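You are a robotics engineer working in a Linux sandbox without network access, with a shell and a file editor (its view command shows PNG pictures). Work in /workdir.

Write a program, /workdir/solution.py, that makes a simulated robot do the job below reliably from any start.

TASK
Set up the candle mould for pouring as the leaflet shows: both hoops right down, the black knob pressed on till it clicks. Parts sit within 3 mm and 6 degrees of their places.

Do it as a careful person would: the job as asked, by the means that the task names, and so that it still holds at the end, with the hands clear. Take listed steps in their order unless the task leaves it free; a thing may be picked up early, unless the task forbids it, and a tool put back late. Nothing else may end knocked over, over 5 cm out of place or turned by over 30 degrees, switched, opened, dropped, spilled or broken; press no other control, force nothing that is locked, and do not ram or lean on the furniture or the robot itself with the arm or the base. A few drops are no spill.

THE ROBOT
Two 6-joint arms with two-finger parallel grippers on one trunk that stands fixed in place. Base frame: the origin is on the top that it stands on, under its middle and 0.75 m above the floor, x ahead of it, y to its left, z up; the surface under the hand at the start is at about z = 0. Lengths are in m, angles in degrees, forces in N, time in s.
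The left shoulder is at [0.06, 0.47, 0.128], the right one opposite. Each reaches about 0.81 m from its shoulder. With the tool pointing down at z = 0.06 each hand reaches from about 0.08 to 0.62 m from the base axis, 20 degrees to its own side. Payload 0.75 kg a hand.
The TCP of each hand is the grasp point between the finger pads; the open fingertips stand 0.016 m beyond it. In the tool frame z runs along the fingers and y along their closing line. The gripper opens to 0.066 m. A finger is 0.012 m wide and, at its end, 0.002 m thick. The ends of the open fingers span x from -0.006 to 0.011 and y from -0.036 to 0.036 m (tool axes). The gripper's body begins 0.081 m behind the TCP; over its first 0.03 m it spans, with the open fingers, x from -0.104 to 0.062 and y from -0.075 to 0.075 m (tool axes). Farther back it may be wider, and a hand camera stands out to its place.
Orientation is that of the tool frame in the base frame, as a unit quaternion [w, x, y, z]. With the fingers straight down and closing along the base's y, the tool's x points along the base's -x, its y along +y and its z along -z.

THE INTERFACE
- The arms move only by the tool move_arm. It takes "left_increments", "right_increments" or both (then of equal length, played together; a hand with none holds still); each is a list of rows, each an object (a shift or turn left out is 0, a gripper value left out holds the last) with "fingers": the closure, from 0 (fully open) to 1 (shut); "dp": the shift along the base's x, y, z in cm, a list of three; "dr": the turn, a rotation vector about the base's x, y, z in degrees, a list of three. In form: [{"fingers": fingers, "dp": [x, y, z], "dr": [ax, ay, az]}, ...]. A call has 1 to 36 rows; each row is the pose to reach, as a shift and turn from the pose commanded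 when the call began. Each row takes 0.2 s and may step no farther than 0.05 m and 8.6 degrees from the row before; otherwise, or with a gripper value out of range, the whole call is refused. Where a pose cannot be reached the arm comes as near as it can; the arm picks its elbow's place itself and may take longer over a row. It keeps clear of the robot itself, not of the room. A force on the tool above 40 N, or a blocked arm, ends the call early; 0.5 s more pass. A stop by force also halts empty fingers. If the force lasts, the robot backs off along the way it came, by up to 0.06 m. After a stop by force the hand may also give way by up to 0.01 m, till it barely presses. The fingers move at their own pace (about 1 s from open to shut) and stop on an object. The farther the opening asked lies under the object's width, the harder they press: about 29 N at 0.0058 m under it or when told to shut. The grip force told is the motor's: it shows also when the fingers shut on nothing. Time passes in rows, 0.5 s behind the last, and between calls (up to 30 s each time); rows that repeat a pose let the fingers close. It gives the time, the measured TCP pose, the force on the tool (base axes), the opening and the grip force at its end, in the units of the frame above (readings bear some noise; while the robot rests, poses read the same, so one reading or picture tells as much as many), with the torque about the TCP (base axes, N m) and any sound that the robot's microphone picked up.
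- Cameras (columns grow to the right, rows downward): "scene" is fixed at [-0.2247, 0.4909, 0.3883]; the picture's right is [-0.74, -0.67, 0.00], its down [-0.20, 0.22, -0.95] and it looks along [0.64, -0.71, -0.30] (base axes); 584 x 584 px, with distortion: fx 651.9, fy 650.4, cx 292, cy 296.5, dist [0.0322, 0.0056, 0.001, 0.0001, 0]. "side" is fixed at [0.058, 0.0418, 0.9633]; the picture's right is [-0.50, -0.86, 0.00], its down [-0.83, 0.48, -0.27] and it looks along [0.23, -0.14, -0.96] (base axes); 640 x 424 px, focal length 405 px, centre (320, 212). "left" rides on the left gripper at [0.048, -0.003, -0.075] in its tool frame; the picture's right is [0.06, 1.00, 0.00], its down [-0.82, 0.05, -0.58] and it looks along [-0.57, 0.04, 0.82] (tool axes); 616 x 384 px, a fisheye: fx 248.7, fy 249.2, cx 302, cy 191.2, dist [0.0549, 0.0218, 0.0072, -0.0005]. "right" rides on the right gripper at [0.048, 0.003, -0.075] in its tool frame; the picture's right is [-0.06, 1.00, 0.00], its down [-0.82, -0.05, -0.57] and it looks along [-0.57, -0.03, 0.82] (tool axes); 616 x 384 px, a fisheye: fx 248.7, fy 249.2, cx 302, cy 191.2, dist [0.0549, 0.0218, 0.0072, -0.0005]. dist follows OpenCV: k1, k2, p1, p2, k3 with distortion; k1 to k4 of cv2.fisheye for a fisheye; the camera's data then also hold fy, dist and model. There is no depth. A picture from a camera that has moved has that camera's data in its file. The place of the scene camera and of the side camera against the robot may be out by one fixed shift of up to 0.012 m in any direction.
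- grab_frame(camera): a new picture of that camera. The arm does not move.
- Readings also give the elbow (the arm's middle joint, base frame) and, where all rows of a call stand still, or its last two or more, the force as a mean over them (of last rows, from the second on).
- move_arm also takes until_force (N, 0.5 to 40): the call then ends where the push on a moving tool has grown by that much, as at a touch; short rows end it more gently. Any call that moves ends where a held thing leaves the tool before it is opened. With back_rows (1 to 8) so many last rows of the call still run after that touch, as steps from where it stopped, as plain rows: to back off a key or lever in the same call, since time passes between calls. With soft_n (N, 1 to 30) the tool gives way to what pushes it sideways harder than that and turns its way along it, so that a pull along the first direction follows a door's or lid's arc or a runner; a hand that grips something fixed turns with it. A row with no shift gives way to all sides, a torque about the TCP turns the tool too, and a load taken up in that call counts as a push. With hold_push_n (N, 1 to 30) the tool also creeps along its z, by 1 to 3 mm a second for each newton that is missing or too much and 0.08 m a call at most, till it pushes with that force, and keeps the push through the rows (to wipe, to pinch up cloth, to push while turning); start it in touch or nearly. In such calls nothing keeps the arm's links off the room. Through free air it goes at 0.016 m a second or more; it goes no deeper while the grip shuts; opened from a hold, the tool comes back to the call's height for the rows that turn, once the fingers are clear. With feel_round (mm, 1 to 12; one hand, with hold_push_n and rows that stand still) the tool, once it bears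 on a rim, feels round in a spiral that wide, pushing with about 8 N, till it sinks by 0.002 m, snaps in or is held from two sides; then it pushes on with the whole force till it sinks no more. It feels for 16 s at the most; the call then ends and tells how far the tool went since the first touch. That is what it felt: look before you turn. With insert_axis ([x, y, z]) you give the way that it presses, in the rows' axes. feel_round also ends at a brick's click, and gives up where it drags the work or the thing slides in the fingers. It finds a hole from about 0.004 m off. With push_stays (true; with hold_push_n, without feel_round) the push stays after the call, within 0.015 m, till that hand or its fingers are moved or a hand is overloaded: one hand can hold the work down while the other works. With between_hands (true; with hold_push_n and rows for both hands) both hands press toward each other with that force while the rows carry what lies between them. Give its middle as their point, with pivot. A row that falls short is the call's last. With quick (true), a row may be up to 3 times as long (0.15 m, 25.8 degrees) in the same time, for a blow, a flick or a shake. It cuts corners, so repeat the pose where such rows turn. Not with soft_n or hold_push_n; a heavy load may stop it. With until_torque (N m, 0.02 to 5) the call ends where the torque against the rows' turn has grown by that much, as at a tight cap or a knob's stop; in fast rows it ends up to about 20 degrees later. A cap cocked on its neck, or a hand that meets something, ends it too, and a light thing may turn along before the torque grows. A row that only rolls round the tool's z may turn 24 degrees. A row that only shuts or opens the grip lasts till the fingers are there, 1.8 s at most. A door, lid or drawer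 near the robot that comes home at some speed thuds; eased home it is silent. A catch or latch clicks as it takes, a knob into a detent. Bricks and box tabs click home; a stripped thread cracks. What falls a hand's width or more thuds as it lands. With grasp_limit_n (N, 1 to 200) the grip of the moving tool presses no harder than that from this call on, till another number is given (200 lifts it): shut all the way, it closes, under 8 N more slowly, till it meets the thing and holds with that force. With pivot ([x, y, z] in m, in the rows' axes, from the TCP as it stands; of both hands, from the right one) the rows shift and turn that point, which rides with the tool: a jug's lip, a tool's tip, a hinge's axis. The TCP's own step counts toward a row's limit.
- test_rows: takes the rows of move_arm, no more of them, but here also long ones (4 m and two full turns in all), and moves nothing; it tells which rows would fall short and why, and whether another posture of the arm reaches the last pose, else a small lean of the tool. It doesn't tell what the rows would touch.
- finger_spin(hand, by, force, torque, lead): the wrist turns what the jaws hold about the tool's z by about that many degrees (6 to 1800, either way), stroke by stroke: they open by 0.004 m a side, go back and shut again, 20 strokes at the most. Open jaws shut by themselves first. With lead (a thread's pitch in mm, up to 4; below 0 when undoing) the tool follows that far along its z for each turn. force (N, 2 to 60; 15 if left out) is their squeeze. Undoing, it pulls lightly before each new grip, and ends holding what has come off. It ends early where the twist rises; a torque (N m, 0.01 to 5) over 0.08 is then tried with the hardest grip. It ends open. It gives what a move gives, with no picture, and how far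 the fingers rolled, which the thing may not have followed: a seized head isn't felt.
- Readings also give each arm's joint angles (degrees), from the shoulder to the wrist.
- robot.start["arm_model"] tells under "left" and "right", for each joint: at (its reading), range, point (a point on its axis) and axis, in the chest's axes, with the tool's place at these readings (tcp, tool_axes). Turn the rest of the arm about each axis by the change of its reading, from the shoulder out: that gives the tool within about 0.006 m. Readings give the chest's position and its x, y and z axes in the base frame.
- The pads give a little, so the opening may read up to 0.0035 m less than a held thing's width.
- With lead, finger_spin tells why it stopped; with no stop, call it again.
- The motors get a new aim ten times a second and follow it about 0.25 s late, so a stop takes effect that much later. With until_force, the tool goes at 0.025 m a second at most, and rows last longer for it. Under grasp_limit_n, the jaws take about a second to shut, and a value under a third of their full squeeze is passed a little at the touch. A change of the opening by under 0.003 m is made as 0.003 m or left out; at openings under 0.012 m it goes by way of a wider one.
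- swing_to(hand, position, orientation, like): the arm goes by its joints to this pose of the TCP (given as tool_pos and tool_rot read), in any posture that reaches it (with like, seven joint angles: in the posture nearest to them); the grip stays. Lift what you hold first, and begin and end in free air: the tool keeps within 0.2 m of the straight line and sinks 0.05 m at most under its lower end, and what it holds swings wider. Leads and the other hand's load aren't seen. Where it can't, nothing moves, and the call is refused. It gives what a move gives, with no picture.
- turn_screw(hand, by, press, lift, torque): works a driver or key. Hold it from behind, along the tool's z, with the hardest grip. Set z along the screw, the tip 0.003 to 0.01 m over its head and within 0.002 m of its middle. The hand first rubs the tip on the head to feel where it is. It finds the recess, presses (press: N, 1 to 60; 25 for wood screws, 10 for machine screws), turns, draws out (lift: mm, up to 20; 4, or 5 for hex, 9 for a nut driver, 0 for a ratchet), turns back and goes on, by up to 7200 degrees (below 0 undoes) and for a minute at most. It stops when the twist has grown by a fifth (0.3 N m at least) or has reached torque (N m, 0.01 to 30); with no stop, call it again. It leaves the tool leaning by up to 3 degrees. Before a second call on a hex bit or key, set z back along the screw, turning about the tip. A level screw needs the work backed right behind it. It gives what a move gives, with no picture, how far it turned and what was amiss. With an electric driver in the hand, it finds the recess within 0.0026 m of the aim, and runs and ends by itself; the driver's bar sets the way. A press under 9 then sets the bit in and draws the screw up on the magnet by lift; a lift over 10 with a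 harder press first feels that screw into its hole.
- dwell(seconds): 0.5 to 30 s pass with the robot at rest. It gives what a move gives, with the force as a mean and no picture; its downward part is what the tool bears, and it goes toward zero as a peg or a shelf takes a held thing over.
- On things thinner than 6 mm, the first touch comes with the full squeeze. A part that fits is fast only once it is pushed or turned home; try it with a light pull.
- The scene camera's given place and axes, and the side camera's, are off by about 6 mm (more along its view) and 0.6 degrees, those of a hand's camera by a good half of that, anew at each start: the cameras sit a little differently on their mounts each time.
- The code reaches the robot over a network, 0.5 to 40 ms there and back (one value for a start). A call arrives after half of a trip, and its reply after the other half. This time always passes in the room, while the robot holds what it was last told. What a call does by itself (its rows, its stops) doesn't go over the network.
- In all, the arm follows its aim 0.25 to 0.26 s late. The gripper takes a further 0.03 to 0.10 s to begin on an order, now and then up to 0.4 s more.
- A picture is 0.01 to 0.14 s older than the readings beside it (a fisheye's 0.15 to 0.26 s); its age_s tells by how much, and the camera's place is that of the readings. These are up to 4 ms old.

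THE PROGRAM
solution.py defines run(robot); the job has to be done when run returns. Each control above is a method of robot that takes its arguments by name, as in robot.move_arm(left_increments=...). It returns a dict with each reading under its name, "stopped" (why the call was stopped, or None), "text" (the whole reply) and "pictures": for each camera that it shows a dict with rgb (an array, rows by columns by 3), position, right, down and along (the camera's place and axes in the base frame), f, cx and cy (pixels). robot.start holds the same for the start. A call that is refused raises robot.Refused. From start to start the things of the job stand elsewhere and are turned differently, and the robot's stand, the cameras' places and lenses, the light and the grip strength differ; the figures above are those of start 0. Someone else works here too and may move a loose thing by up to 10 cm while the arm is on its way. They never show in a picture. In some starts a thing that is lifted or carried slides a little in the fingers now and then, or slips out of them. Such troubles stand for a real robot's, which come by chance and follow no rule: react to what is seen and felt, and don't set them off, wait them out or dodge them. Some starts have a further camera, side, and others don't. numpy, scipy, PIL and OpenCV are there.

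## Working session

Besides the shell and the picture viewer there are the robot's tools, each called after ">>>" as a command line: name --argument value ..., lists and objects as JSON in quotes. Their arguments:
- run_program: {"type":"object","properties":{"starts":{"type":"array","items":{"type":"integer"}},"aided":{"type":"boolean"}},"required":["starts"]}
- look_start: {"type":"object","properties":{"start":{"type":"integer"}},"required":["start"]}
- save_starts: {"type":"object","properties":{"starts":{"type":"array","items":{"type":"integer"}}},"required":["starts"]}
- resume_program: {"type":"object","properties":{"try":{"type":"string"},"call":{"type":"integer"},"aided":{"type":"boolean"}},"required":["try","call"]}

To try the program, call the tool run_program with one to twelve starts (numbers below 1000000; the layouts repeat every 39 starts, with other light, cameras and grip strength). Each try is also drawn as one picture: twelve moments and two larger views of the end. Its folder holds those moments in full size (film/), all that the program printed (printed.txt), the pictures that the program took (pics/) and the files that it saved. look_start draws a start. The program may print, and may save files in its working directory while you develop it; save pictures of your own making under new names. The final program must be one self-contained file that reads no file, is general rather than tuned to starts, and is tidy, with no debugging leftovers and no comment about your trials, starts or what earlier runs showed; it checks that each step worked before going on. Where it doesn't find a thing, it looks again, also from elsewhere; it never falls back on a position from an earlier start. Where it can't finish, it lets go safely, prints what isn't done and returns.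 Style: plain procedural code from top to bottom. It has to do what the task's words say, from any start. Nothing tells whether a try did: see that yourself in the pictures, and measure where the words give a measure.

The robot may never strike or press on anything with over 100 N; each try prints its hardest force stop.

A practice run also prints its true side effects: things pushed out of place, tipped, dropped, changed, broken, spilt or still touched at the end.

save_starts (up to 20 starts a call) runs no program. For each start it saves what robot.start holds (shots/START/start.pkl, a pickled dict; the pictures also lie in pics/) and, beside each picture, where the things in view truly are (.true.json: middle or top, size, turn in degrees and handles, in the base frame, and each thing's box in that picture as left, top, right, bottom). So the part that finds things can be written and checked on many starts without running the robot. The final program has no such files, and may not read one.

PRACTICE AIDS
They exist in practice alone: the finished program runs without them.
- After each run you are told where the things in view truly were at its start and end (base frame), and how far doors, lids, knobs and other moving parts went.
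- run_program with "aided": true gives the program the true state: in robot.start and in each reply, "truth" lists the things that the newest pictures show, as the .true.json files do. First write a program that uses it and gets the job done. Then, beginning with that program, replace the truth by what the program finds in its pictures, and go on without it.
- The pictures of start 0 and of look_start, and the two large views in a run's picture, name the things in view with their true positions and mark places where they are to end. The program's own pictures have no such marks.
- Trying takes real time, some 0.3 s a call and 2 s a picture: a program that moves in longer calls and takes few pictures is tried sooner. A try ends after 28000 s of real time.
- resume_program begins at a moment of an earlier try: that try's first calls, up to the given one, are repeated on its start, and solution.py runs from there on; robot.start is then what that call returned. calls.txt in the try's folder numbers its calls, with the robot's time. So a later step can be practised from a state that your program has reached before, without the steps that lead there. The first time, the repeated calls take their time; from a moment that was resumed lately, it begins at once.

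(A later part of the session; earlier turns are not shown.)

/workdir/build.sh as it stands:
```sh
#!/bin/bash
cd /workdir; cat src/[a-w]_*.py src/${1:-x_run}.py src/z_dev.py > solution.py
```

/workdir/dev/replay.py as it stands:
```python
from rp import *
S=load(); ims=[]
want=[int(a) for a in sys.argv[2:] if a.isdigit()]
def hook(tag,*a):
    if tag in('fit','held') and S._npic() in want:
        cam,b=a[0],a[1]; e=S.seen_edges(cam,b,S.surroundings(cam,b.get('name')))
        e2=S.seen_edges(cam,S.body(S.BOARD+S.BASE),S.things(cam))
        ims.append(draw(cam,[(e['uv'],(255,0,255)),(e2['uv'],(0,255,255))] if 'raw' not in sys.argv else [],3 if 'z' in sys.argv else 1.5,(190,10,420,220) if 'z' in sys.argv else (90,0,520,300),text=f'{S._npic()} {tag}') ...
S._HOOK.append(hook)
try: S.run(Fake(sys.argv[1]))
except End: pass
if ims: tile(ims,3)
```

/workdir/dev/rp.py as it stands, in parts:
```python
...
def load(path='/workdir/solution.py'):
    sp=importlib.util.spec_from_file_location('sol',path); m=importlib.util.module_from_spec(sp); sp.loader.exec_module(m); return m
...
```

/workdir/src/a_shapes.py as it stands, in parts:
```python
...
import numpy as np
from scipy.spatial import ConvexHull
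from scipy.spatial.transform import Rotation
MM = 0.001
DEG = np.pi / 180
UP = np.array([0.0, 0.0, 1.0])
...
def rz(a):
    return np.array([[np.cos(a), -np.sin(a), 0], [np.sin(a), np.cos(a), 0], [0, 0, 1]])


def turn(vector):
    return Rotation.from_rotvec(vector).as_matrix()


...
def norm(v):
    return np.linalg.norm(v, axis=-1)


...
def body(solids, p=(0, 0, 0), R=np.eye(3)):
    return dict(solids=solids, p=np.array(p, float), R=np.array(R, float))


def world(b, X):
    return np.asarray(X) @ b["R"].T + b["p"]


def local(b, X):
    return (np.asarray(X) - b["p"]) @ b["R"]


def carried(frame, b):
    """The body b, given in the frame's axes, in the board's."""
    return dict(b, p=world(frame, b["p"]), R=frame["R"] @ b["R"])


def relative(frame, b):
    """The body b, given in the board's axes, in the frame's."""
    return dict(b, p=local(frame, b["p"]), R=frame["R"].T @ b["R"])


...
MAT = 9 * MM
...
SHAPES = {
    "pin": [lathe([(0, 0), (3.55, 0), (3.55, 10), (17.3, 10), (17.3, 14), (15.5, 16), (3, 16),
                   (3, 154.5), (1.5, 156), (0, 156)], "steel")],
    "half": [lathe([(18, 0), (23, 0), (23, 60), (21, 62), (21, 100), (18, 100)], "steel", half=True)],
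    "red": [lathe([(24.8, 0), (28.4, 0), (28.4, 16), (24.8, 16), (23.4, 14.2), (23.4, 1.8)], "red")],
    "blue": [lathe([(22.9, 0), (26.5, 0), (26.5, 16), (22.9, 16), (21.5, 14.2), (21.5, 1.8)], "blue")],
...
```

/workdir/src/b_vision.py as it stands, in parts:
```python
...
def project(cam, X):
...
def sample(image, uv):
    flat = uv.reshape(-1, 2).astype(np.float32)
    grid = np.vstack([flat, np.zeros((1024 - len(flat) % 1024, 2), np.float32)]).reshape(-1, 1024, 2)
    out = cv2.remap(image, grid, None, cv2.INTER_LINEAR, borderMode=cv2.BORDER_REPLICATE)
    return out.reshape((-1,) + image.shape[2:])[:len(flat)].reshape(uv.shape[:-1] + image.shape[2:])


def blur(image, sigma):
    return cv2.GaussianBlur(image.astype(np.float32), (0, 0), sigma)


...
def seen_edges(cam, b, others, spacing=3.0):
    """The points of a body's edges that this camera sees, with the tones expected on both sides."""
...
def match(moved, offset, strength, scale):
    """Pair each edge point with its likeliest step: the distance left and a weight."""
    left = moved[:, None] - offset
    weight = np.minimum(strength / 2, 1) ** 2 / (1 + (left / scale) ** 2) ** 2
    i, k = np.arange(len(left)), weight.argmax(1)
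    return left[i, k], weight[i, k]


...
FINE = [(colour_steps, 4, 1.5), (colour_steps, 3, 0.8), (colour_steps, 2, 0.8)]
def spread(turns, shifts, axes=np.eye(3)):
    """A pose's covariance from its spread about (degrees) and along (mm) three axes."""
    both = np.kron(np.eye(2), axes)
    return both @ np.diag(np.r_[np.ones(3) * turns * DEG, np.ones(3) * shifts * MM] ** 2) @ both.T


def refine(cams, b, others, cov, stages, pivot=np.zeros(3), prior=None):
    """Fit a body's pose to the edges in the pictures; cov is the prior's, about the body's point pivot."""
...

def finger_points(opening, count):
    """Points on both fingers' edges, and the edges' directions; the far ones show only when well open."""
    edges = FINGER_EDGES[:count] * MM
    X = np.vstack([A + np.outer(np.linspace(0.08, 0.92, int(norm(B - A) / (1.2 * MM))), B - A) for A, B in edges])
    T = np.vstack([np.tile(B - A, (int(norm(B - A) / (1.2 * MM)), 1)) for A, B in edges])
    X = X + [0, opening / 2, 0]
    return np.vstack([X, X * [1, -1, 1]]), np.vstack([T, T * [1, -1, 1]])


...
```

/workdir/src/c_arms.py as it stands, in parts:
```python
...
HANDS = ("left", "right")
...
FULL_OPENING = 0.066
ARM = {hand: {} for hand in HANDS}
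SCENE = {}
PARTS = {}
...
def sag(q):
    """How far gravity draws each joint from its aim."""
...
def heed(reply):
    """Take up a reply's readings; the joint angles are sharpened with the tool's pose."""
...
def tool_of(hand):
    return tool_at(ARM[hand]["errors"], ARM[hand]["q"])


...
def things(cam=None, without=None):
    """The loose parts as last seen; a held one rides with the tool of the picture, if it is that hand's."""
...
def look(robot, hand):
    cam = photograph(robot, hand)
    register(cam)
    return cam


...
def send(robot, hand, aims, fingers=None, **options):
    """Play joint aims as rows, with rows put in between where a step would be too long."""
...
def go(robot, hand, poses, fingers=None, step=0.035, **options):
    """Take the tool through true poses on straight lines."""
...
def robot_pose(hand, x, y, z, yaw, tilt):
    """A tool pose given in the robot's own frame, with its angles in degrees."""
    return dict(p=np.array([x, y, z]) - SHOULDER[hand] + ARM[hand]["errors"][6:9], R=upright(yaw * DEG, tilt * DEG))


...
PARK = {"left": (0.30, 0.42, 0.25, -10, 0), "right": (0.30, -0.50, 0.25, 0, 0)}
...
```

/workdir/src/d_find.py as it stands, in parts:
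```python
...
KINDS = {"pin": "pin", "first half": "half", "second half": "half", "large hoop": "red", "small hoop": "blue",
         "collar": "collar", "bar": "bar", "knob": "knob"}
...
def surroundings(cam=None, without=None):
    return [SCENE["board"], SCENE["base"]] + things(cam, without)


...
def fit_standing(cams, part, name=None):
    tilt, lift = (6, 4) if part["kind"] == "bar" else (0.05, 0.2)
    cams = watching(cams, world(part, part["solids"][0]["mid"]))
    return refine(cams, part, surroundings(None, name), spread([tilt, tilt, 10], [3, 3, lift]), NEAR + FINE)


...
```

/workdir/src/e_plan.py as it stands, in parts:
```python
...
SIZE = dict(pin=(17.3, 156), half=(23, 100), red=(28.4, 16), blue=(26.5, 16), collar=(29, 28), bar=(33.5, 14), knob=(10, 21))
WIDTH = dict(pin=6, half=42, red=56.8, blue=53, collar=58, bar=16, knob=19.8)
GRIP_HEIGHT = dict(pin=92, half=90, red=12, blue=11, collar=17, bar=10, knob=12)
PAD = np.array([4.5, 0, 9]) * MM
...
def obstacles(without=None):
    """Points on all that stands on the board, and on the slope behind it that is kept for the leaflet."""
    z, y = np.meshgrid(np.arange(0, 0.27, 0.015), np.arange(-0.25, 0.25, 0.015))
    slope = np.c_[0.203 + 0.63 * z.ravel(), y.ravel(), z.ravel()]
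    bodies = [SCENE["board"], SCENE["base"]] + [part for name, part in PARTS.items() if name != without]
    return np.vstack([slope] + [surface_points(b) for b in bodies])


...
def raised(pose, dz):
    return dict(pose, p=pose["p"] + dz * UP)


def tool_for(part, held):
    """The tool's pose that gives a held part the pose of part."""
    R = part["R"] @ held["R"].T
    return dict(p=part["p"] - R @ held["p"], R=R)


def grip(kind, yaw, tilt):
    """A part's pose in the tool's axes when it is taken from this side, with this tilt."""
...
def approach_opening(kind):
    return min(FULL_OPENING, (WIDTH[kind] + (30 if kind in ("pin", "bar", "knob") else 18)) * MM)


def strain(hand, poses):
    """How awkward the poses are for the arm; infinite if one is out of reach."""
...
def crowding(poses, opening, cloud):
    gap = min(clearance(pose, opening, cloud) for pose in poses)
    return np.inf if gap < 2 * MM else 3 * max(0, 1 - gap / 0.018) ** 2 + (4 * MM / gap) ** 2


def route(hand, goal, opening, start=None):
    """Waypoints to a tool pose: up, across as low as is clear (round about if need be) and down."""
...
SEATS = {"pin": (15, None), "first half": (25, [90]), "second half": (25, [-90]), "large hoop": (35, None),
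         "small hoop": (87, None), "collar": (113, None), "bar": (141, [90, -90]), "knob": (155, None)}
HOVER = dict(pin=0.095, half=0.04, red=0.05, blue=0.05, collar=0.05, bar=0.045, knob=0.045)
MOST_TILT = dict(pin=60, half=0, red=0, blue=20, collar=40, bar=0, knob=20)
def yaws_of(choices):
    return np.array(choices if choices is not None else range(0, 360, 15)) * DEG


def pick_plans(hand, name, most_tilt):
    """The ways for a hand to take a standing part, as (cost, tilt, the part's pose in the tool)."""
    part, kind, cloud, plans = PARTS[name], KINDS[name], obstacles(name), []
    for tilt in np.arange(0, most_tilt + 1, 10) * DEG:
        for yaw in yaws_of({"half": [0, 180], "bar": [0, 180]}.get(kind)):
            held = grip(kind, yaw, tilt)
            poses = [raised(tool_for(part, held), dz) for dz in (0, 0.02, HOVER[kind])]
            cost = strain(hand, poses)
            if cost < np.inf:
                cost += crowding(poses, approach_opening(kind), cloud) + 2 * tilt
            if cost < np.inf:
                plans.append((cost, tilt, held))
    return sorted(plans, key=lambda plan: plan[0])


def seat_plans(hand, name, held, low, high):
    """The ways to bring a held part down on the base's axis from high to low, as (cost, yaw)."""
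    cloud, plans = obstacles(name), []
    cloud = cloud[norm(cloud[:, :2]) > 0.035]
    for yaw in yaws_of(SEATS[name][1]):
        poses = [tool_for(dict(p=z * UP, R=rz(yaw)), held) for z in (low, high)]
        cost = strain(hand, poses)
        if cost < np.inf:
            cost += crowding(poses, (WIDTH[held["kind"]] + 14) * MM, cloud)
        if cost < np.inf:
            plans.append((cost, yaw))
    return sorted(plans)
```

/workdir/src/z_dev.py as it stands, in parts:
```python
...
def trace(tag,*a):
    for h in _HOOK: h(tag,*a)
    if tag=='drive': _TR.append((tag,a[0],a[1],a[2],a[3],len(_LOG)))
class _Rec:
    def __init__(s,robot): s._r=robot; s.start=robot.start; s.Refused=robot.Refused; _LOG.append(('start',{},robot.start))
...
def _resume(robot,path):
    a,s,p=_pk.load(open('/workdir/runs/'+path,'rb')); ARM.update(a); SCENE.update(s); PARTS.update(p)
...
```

View /workdir/pics/m.png

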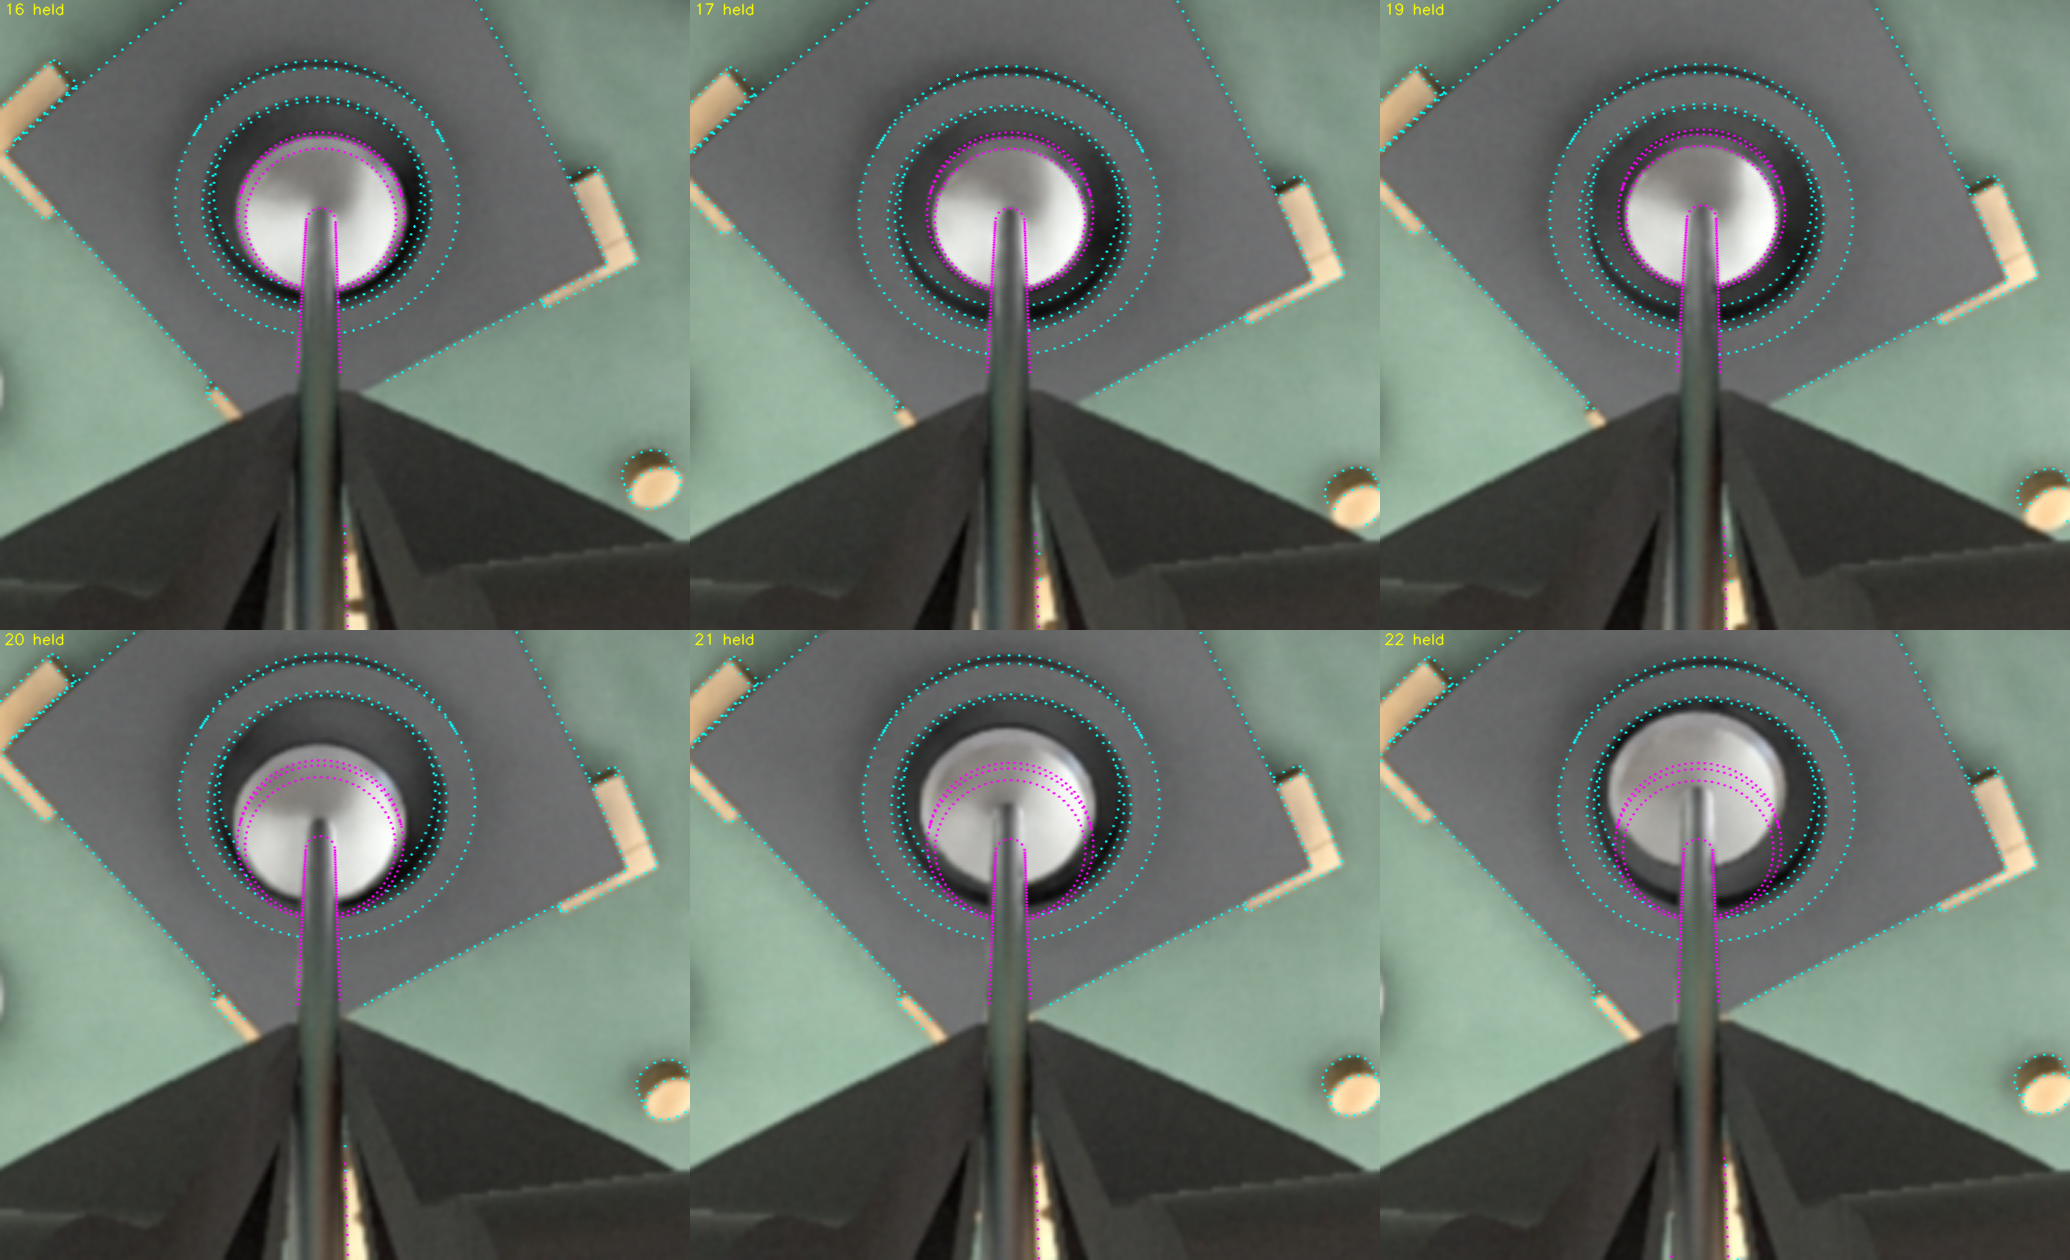

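View /workdir/pics/leaf2.png

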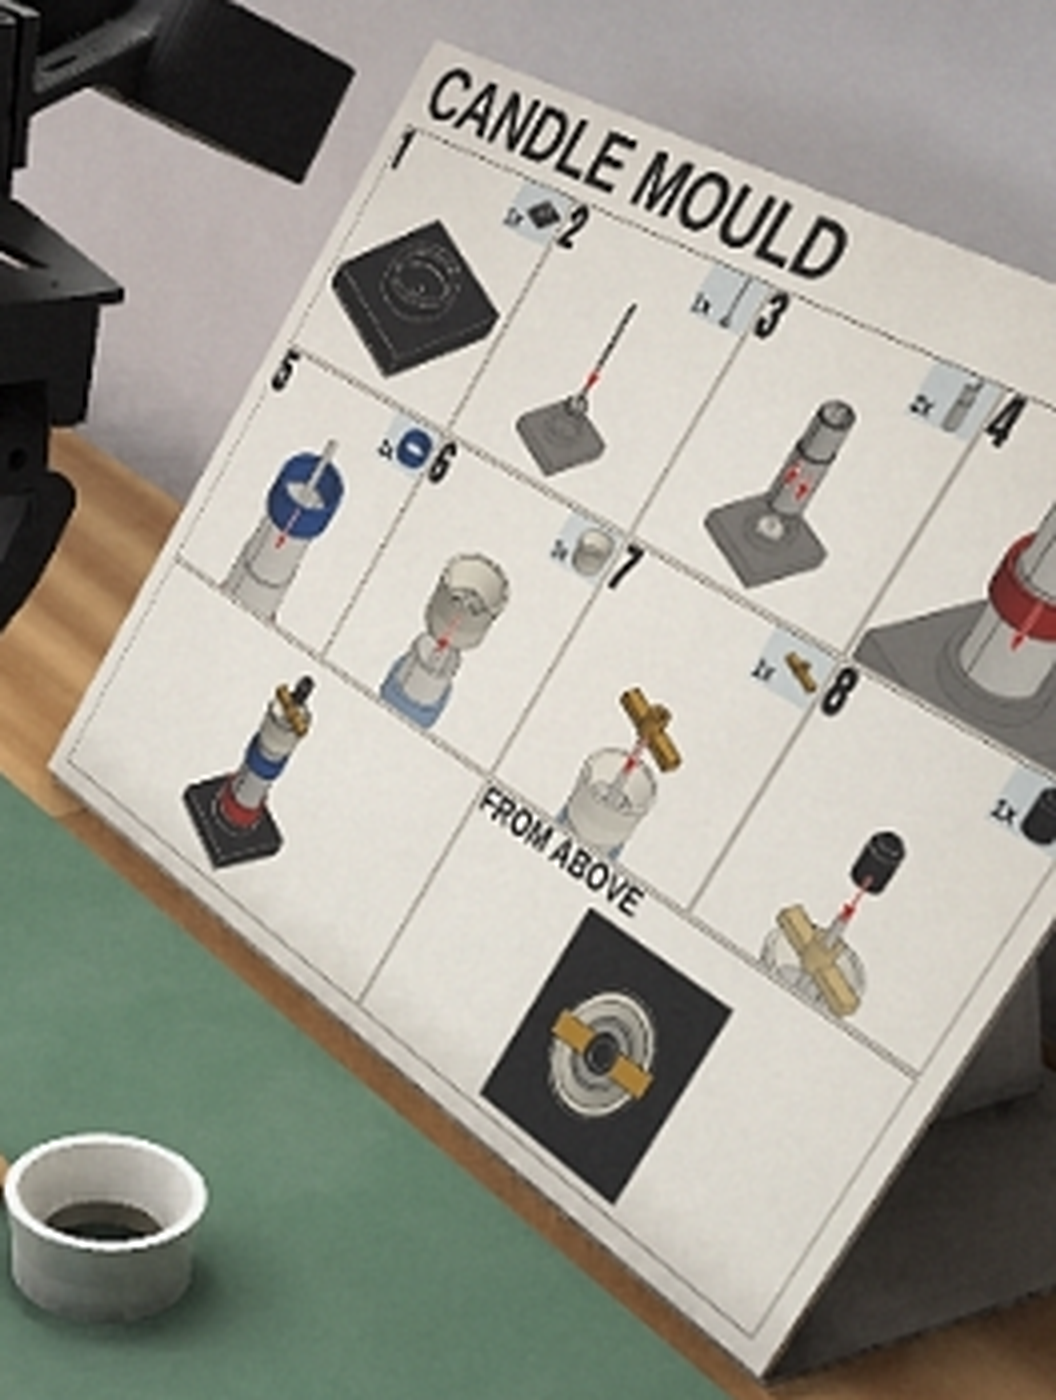

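```bash
cd /workdir && python3 - <<'EOF'
import re
s=open('src/b_vision.py').read()
s=s.replace('''def finger_points(opening, count):''','''def grain(cam):
    """At each pixel, the direction of the colour step (as a doubled angle), of length 1 where it is clear."""
    if "grain" not in cam:
        img = blur(cam["img"], 0.7)
        gy, gx = np.gradient(img, axis=(0, 1))
        field = np.dstack([(gx * gx - gy * gy).sum(2), 2 * (gx * gy).sum(2)])
        field /= (norm(field) + (2 + 0.02 * img.mean(2)) ** 2)[..., None]
        cam["grain"] = blur(field, 0.6)
    return cam["grain"]


def lattice(*axes):
    return np.stack(np.meshgrid(*axes, indexing="ij"), -1).reshape(-1, len(axes))


def span(reach, step):
    return np.arange(-int(reach / step), int(reach / step) + 1) * step


def best_shift(cams, b, others, pivot, turns, shifts):
    """The body, turned about a point and shifted in that one of these ways which lays it best on the edges."""
    score = np.zeros((len(turns), len(shifts)))
    for cam in cams:
        edges = seen_edges(cam, b, others, 5.0)
        nx, ny = edges["across"].T
        for i, R in enumerate(turn(turns)):
            uv = project(cam, (world(b, edges["X"]) - pivot) @ R.T + pivot + shifts[:, None])
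            score[i] += (sample(grain(cam), uv) * np.c_[nx * nx - ny * ny, 2 * nx * ny]).sum((1, 2))
    i, k = np.unravel_index(score.argmax(), score.shape)
    return dict(b, R=turn(turns[i]) @ b["R"], p=turn(turns[i]) @ (b["p"] - pivot) + pivot + shifts[k])


def finger_points(opening, count):''')
open('src/b_vision.py','w').write(s)
EOF
cat > src/f_do.py <<'EOF'


# ---------------------------------------------------------------- handling

def closure(opening):
    return float(np.clip(1 - opening / FULL_OPENING, 0, 1))


def travel(robot, hand, goal, opening=None):
    poses = route(hand, goal, max(opening or 0, ARM[hand]["opening"]))
    return go(robot, hand, poses, None if opening is None else closure(opening))


def set_fingers(robot, hand, fingers, **options):
    arm = ARM[hand]
    return send(robot, hand, [arm["q"] - sag(arm["q"]) + arm["bias"]] * 4, fingers, **options)


def settle(robot, hand, goal, point, tolerance, tries=5):
    """Nudge the tool until its point lies, sideways, within tolerance of where the goal pose has it."""
    for attempt in range(tries + 1):
        miss = world(goal, point) - world(tool_of(hand), point)
        if attempt == tries or (norm(miss[:2]) < tolerance and abs(miss[2]) < 1.5 * MM):
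            trace("settle", attempt, miss)
            return norm(miss[:2])
        go(robot, hand, [goal], step=0.003)


def held_part(hand):
    return carried(tool_of(hand), ARM[hand]["holds"])


def check_held(cam):
    """Measure how the part sits in the fingers; it may have slid or swung.  Returns the quality of the match."""
    arm, tool = ARM[cam["hand"]], cam["tool"]
    held = arm["holds"]
    part, others = carried(tool, held), surroundings(cam, held["name"])
    turns = lattice([0], span(12, 1.0), [0]) * DEG @ tool["R"].T
    shifts = lattice(span(6, 1.2), [0], span(8, 2.0)) * MM @ tool["R"].T
    moved = best_shift([cam], part, others, world(tool, PAD), turns, shifts)
    cov = spread([1.5, 3, 2], [2, 0.7, 2], tool["R"])
    same, moved = (refine([cam], guess, others, cov, FINE, local(guess, world(tool, PAD))) for guess in (part, moved))
    part = moved if moved["support"] > 1.08 * same["support"] else same
    trace("held", cam, part, held)
    arm["holds"] = relative(tool, part)
    return part["fit"]


def check_base(cam):
    """The base has a little play in its brackets: note where it is now."""
    base = refine([cam], SCENE["base"], [SCENE["board"]] + things(cam), spread([0.01, 0.01, 0.5], [0.7, 0.7, 0.01]), FINE)
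    trace("base", cam, base)
    SCENE["base"] = base


def take(robot, hand, name, held):
    kind = KINDS[name]
    travel(robot, hand, raised(tool_for(PARTS[name], held), HOVER[kind]), approach_opening(kind))
    cam = look(robot, hand)
    part = fit_standing([cam], PARTS[name], name)
    trace("fit", cam, part, PARTS[name])
    if part["fit"] < 0.3:
        return False
    if kind not in ("half", "bar"):
        part["R"] = PARTS[name]["R"]
    PARTS[name] = part
    goal = tool_for(part, held)
    go(robot, hand, [goal], step=0.012)
    settle(robot, hand, goal, PAD, 1.0 * MM, 3)
    cam = look(robot, hand)
    trace("fit", cam, fit_standing([cam], part, name), part)
    reply = set_fingers(robot, hand, 1.0)
    reply = set_fingers(robot, hand, 1.0)
    print("opening", reply[hand + "_opening"], reply[hand + "_gripper_force"])
    tool = tool_of(hand)
    ARM[hand]["holds"] = relative(tool, PARTS.pop(name))
    go(robot, hand, [raised(tool, 0.02)], step=0.012)
    check_held(look(robot, hand))
    return True


def let_go(robot, hand, rise):
    arm = ARM[hand]
    held, tool = arm["holds"], tool_of(hand)
    set_fingers(robot, hand, closure((WIDTH[held["kind"]] + 14) * MM))
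    PARTS[held["name"]], arm["holds"] = carried(tool, held), None
    go(robot, hand, [raised(tool_of(hand), rise)], step=0.012)


def over_base(hand, z, yaw, aside=(0, 0)):
    """The tool's pose that stands the held part on the base's axis, with its foot at height z."""
    return tool_for(dict(p=np.r_[SCENE["base"]["p"][:2] + aside, z], R=rz(yaw)), ARM[hand]["holds"])


def inspect(robot, hand):
    cam = look(robot, hand)
    check_base(cam)
    return check_held(cam)
EOF
cat > src/x_run.py <<'EOF'


def show(hand, r, label):
    print(label, (held_part(hand)["p"] * 1e3).round(1), r[hand + "_contact_force"], r[hand + "_opening"])


def x_pin(robot, hand="right", name="pin"):
    arm = ARM[hand]
    yaw = seat_plans(hand, name, arm["holds"], 0.015, 0.05)[0][1]
    travel(robot, hand, over_base(hand, 0.04, yaw))
    inspect(robot, hand)
    for k in range(10):
        go(robot, hand, [over_base(hand, 0.0275, yaw)], step=0.005)
        settle(robot, hand, over_base(hand, 0.027, yaw), arm["holds"]["p"], 0.45 * MM, 5)
        r = go(robot, hand, [over_base(hand, 0.0215, yaw)], step=0.003, free=False)
        show(hand, r, "peck")
        if held_part(hand)["p"][2] < 0.0235:
            break
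        go(robot, hand, [over_base(hand, 0.031, yaw)], step=0.005)
        inspect(robot, hand)
    r = go(robot, hand, [over_base(hand, 0.013, yaw)], step=0.003, free=False)
    show(hand, r, "down")
    let_go(robot, hand, 0.10)
    cam = look(robot, hand)
    trace("fit", cam, fit_standing([cam], PARTS[name], name), PARTS[name])


def x_half(robot, name, hand="right"):
    arm = ARM[hand]
    yaw = seat_plans(hand, name, arm["holds"], 0.025, 0.05)[0][1]
    out = np.array([np.cos(yaw), np.sin(yaw)])
    travel(robot, hand, over_base(hand, 0.045, yaw, 0.055 * out))
    inspect(robot, hand)
    go(robot, hand, [over_base(hand, 0.04, yaw, 0.006 * out)], step=0.008)
    inspect(robot, hand)
    go(robot, hand, [over_base(hand, 0.038, yaw, 0.0006 * out)], step=0.003)
    settle(robot, hand, over_base(hand, 0.0375, yaw, 0.0006 * out), arm["holds"]["p"], 0.6 * MM, 5)
    r = go(robot, hand, [over_base(hand, 0.023, yaw, 0.0003 * out)], step=0.003, free=False)
    show(hand, r, "down")
    inspect(robot, hand)
    let_go(robot, hand, 0.07)
    cam = look(robot, hand)
    trace("fit", cam, fit_standing([cam], PARTS[name], name), PARTS[name])


def run(robot):
    _resume(robot, "010_start0/mark_pin_held.pkl"); heed(robot.start)
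    x_pin(robot)
    trace("mark", "pin in")
    for name in ("first half", "second half"):
        for hand in HANDS:
            print(name, hand, PARTS[name]["p"], [(round(c, 2), h["R"][0, 0]) for c, t, h in pick_plans(hand, name, 0)])
    name = min(("first half", "second half"), key=lambda n: PARTS[n]["p"][1])
    take(robot, "right", name, pick_plans("right", name, 0)[0][2])
    trace("mark", "half held")
    x_half(robot, name)
    trace("mark", "half in")
EOF
python3 - <<'EOF'
s=open('/workdir/src/z_dev.py').read()
s=s.replace("    if tag=='drive':\n        ex","    if tag=='base' and norm(a[1]['p']-SCENE['base']['p'])>0.0003: print('  base %.2f/%.0f'%(a[1]['fit'],a[1]['support']),f(a[1]['p']))\n    if tag=='drive':\n        ex")
open('/workdir/src/z_dev.py','w').write(s)
EOF
./build.sh; cd dev; python3 - <<'EOF'
from rp import *
S=load()
S._resume(None,'010_start0/mark_pin_held.pkl')
for n in ("first half","second half"):
    for h in S.HANDS: print(n,h,S.PARTS[n]['p'],[(round(c,2),x['R'][0,0]) for c,t,x in S.pick_plans(h,n,0)])
EOF
grep -n "^3[0-9]" ../runs/010_start0/calls.txt | head -20
```

```text
first half left [-0.12  0.25  0.01] [(np.float64(0.02), np.float64(-1.0)), (np.float64(2.69), np.float64(1.0))]
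first half right [-0.12  0.25  0.01] []
second half left [-0.08  0.13  0.01] [(np.float64(0.02), np.float64(-1.0)), (np.float64(1.96), np.float64(1.0))]
second half right [-0.08  0.13  0.01] [(np.float64(0.15), np.float64(1.0)), (np.float64(0.3), np.float64(-1.0))]
30:30 75.1 s grab_frame
31:31 77.2 s move_arm
32:32 77.2 s grab_frame
33:33 80.9 s move_arm
34:34 80.9 s grab_frame
35:35 83.3 s move_arm
36:36 83.3 s grab_frame
37:37 84.7 s move_arm
38:38 86.0 s move_arm
39:39 88.1 s move_arm
```

>>> resume_program --try "010_start0" --call 32

```text
start 0: the program ran to its end; ended at 131 s after 30 calls; force stops 0; side effects: none; picture: runs/011_start0/film.png
truly, at the start (base frame, m): wick pin middle [0.486, -0.127, 0.087], turned 5.0 degrees; mould half middle [0.293, 0.003, 0.059], turned -43.0 degrees; mould half middle [0.254, 0.129, 0.059], turned -46.0 degrees; large hoop middle [0.222, -0.214, 0.017], turned 58.0 degrees; small hoop middle [0.319, -0.229, 0.017], turned 71.0 degrees; pouring collar middle [0.499, -0.246, 0.023], turned 115.0 degrees; centring bar middle [0.448, -0.342, 0.016], turned -111.0 degrees; wick knob middle [0.396, 0.182, 0.02], turned 13.0 degrees; mould base middle [0.365, -0.115, 0.022], turned -90.0 degrees; mould kit board middle [0.385, -0.115, 0.011], turned -90.0 degrees; mould leaflet middle [0.669, -0.105, 0.133], turned -91.0 degrees
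truly, at the end (base frame, m): wick pin middle [0.365, -0.115, 0.093], turned 11.0 degrees; mould half middle [0.365, -0.127, 0.075], turned -90.0 degrees; mould half middle [0.254, 0.129, 0.059], turned -46.0 degrees; large hoop middle [0.222, -0.214, 0.017], turned 58.0 degrees; small hoop middle [0.319, -0.229, 0.017], turned 72.0 degrees; pouring collar middle [0.499, -0.246, 0.023], turned 115.0 degrees; centring bar middle [0.448, -0.342, 0.016], turned -111.0 degrees; wick knob middle [0.396, 0.182, 0.02], turned 13.0 degrees; mould base middle [0.365, -0.115, 0.022], turned -90.0 degrees; mould kit board middle [0.385, -0.115, 0.011], turned -90.0 degrees; tea towel middle [0.422, 0.5, 0.003], its own corners [[0.536, 0.667, 0.001], [0.531, 0.665, 0.003], [0.532, 0.658, 0.004], [0.532, 0.654, 0.006]], 26% lying open; mould leaflet middle [0.669, -0.105, 0.133], turned -91.0 degrees
  held pic1 pin 0.60/240 at (-0.7 2.5 44.8) axis (-0.6 -0.6) change (-0.1 -0.1 -0.0) (0.1 -0.1 -0.0)
  settle 3 (0.1 -0.3 -0.0)
peck [-0.2 -0.8 21.1] [-1.7, -1.6, -2.8] 0.0049
down [ 1.2  1.  15.9] [-0.9, -1.4, -0.3] 0.0049
  fit pic2 pin 0.45/112 (0.4 0.3 15.9) moved (-0.7 -0.7 0.0) (-0.0 -0.0 -0.9)
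== pin in (call 11)
first half left [-0.11895016  0.25283468  0.00909215] [(np.float64(0.02), np.float64(-1.0)), (np.float64(2.69), np.float64(1.0))]
first half right [-0.11895016  0.25283468  0.00909215] []
second half left [-0.08108015  0.12599709  0.00891828] [(np.float64(0.03), np.float64(-1.0)), (np.float64(1.96), np.float64(1.0))]
second half right [-0.08108015  0.12599709  0.00891828] [(np.float64(0.15), np.float64(1.0)), (np.float64(0.3), np.float64(-1.0))]
  fit pic3 second half 0.42/120 (-81.1 125.8 8.9) moved (-0.0 -0.2 -0.0) (0.0 -0.0 -0.6)
  settle 0 (-0.8 -0.5 -0.6)
  fit pic4 second half 0.45/156 (-80.7 126.1 8.9) moved (0.4 0.4 0.0) (0.0 -0.0 0.0)
opening 0.0407 29.3
  held pic5 second half 0.57/182 at (-80.2 126.3 27.3) axis (-0.1 -0.4) change (0.7 -0.3 -0.6) (0.3 -0.1 0.0)
== half held (call 19)
  base 0.57/181 (0.4 0.2 -0.0)
  held pic6 second half 0.56/177 at (0.3 -55.2 43.9) axis (0.1 0.2) change (0.1 0.2 0.4) (-0.1 0.1 -0.9)
  held pic7 second half 0.54/172 at (0.8 -7.6 40.2) axis (0.0 0.0) change (-0.0 -0.3 -0.1) (0.2 -0.1 0.4)
  settle 1 (-0.3 -0.5 0.1)
down [ 0.8  0.5 25.4] [3.1, 2.3, 3.5] 0.0407
  held pic8 second half 0.62/185 at (0.4 -0.2 25.5) axis (0.1 0.4) change (0.8 0.3 -0.2) (-0.2 0.5 -0.2)
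  fit pic9 second half 0.55/134 (0.2 0.3 25.5) moved (-0.2 0.5 -0.0) (0.0 -0.0 -1.7)
== half in (call 30)
cpu 1 s, calls 30, pictures 9
```

```bash
cd /workdir/dev && python3 replay.py 011_start0 3 4 5 7 8 9 | tail -1
```

```text
cpu 1 s, calls 30, pictures 9
```

View /workdir/pics/m.png

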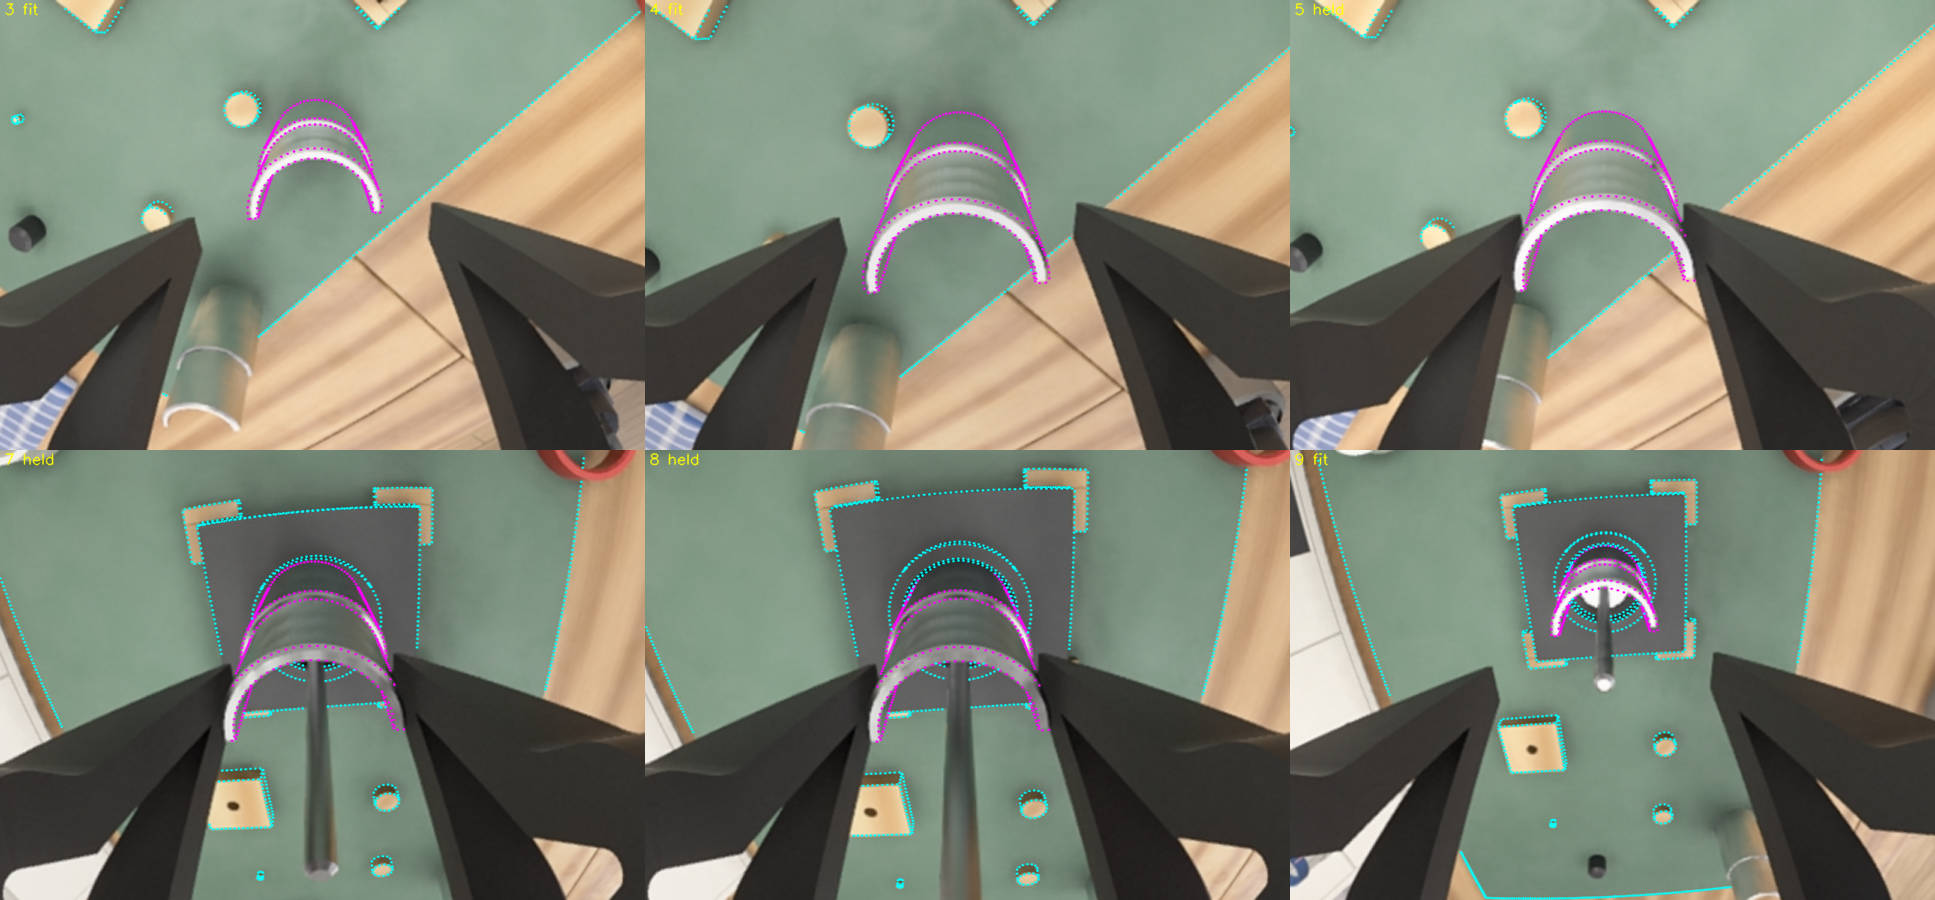

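```bash
cd /workdir && python3 - <<'EOF'
s=open('src/e_plan.py').read()
a=s.index('def pick_plans'); b=s.index('def seat_plans')
s=s[:a]+'''def standing(kind, spot, yaw=0.0):
    return dict(body(SHAPES[kind], np.r_[spot, MAT], rz(yaw)), kind=kind)


def handling_cost(hand, part, held, cloud):
    """How awkward it is for a hand to take the part up, or put it down, with this grip."""
    poses = [raised(tool_for(part, held), dz) for dz in (0, 0.02, HOVER[part["kind"]])]
    cost = strain(hand, poses)
    return cost + crowding(poses, approach_opening(part["kind"]), cloud) if cost < np.inf else cost


def pick_plans(hand, part, cloud):
    """The ways for a hand to take a standing part, as (cost, the part's pose in the tool), best first."""
    kind, plans = part["kind"], []
    for tilt in np.arange(0, MOST_TILT[kind] + 1, 10) * DEG:
        for yaw in yaws_of([0, 180] if kind in ("half", "bar") else None):
            held = grip(kind, yaw, tilt)
            plans.append((handling_cost(hand, part, held, cloud) + 2 * tilt, held))
        if min(cost for cost, _ in plans) < 2 * tilt + 0.3:
            break
    return sorted((plan for plan in plans if plan[0] < np.inf), key=lambda plan: plan[0])


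def relay_plan(giver, name, held):
    """Where on the mat the giver should stand a part so that the right hand can take it, as (cost, part)."""
    kind, cloud, best = KINDS[name], obstacles(name), (np.inf, None)
    spots = lattice(np.arange(-0.12, 0.15, 0.015), span(0.33, 0.015))
    room = cKDTree(cloud[:, :2]).query(spots)[0] - SIZE[kind][0] * MM
    spots = spots[(room > 0.018) & (np.abs(spots).max(1) > 0.08)]
    reach = np.max([norm(spots - ARM[hand]["errors"][6:8]) for hand in HANDS], 0)
    for spot in spots[np.argsort(reach)[:60]]:
        parts = [standing(kind, spot, yaw) for yaw in np.arange(0, 360, 30) * DEG]
        for cost, part in sorted(((handling_cost(giver, part, held, cloud), part) for part in parts),
                                 key=lambda option: option[0])[:6 if kind in ("half", "bar") else 1]:
            if cost < best[0]:
                cost += min((cost for cost, _ in pick_plans("right", part, cloud)), default=np.inf)
                best = min(best, (cost, part), key=lambda option: option[0])
        if best[0] < 0.5:
            break
    return best


'''+s[b:]
s=s.replace("GRIP_HEIGHT = dict(pin=92, half=90, red=12,","GRIP_HEIGHT = dict(pin=92, half=90, red=14,")
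open('src/e_plan.py','w').write(s)
s=open('src/a_shapes.py').read()
s=s.replace("import ConvexHull","import ConvexHull, cKDTree")
open('src/a_shapes.py','w').write(s)
s=open('src/f_do.py').read()
s+='''

def put_down(robot, hand, place):
    """Stand the held part on the mat."""
    arm = ARM[hand]
    name = arm["holds"]["name"]
    travel(robot, hand, raised(tool_for(place, arm["holds"]), 0.012))
    check_held(look(robot, hand))
    go(robot, hand, [raised(tool_for(place, arm["holds"]), -0.002)], step=0.004, free=False)
    print("put", held_part(hand)["p"].round(4))
    let_go(robot, hand, HOVER[KINDS[name]])
    cam = look(robot, hand)
    part = fit_standing([cam], dict(PARTS[name], p=place["p"], R=place["R"]), name)
    trace("fit", cam, part, PARTS[name])
    PARTS[name] = part


def retire(robot, hand):
    home = robot_pose(hand, *PARK[hand])
    if norm(tool_of(hand)["p"] - home["p"]) > 0.03:
        travel(robot, hand, home)


def relay(robot, name):
    retire(robot, "right")
    cost, held = pick_plans("left", PARTS[name], obstacles(name))[0]
    take(robot, "left", name, held)
    cost, place = relay_plan("left", name, ARM["left"]["holds"])
    print("relay", cost, place["p"])
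    put_down(robot, "left", place)
    retire(robot, "left")
'''
open('src/f_do.py','w').write(s)
s=open('src/x_run.py').read()
s=s[:s.index('def run(')]+'''def x_take(robot, name, hand="right"):
    cost, held = pick_plans(hand, PARTS[name], obstacles(name))[0]
    print(name, "cost", cost, "tilt", np.arccos(-held["R"][2, 2]) / DEG)
    take(robot, hand, name, held)


def x_ring(robot, name, entry, low, hand="right"):
    arm = ARM[hand]
    yaw = seat_plans(hand, name, arm["holds"], low, 0.185)[0][1]
    travel(robot, hand, over_base(hand, 0.185, yaw))
    inspect(robot, hand)
    go(robot, hand, [over_base(hand, entry + 0.005, yaw)], step=0.01)
    inspect(robot, hand)
    settle(robot, hand, over_base(hand, entry + 0.003, yaw), arm["holds"]["p"], 0.6 * MM, 5)
    for z in np.linspace(entry, low, int((entry - low) / 0.012) + 2)[1:]:
        r = go(robot, hand, [over_base(hand, z, yaw)], step=0.004, free=False)
        show(hand, r, "down %.3f" % z)
    inspect(robot, hand)
    let_go(robot, hand, 0.19 - tool_of(hand)["p"][2] + 0.02)
    cam = look(robot, hand)
    trace("fit", cam, fit_standing([cam], dict(PARTS[name], p=SEATS[name][0] * MM * UP), name), PARTS[name])


def run(robot):
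    _resume(robot, "011_start0/mark_half_in.pkl"); heed(robot.start)
    name = "first half"
    relay(robot, name)
    trace("mark", "relayed")
    x_take(robot, name)
    trace("mark", "half held")
    x_half(robot, name)
    trace("mark", "halves in")
    x_take(robot, "large hoop")
    trace("mark", "red held")
    x_ring(robot, "large hoop", 0.125, 0.07)
    trace("mark", "red on")
'''
open('src/x_run.py','w').write(s)
EOF
./build.sh; cd dev; python3 - <<'EOF'
from rp import *
import time
S=load()
S._resume(None,'011_start0/mark_half_in.pkl')
for n in ("first half","knob"):
    t=time.time()
    c,held=S.pick_plans('left',S.PARTS[n],S.obstacles(n))[0]
    c,p=S.relay_plan('left',n,held); print(n,c,p['p'],time.time()-t)
EOF
tail -2 ../runs/011_start0/calls.txt
```

```text
first half 0.056098413778531905 [-0.12  0.12  0.01] 0.02598881721496582
knob 0.10283088792936437 [-0.12  0.12  0.01] 0.07996487617492676
61 131.0 s move_arm
62 131.0 s grab_frame
```

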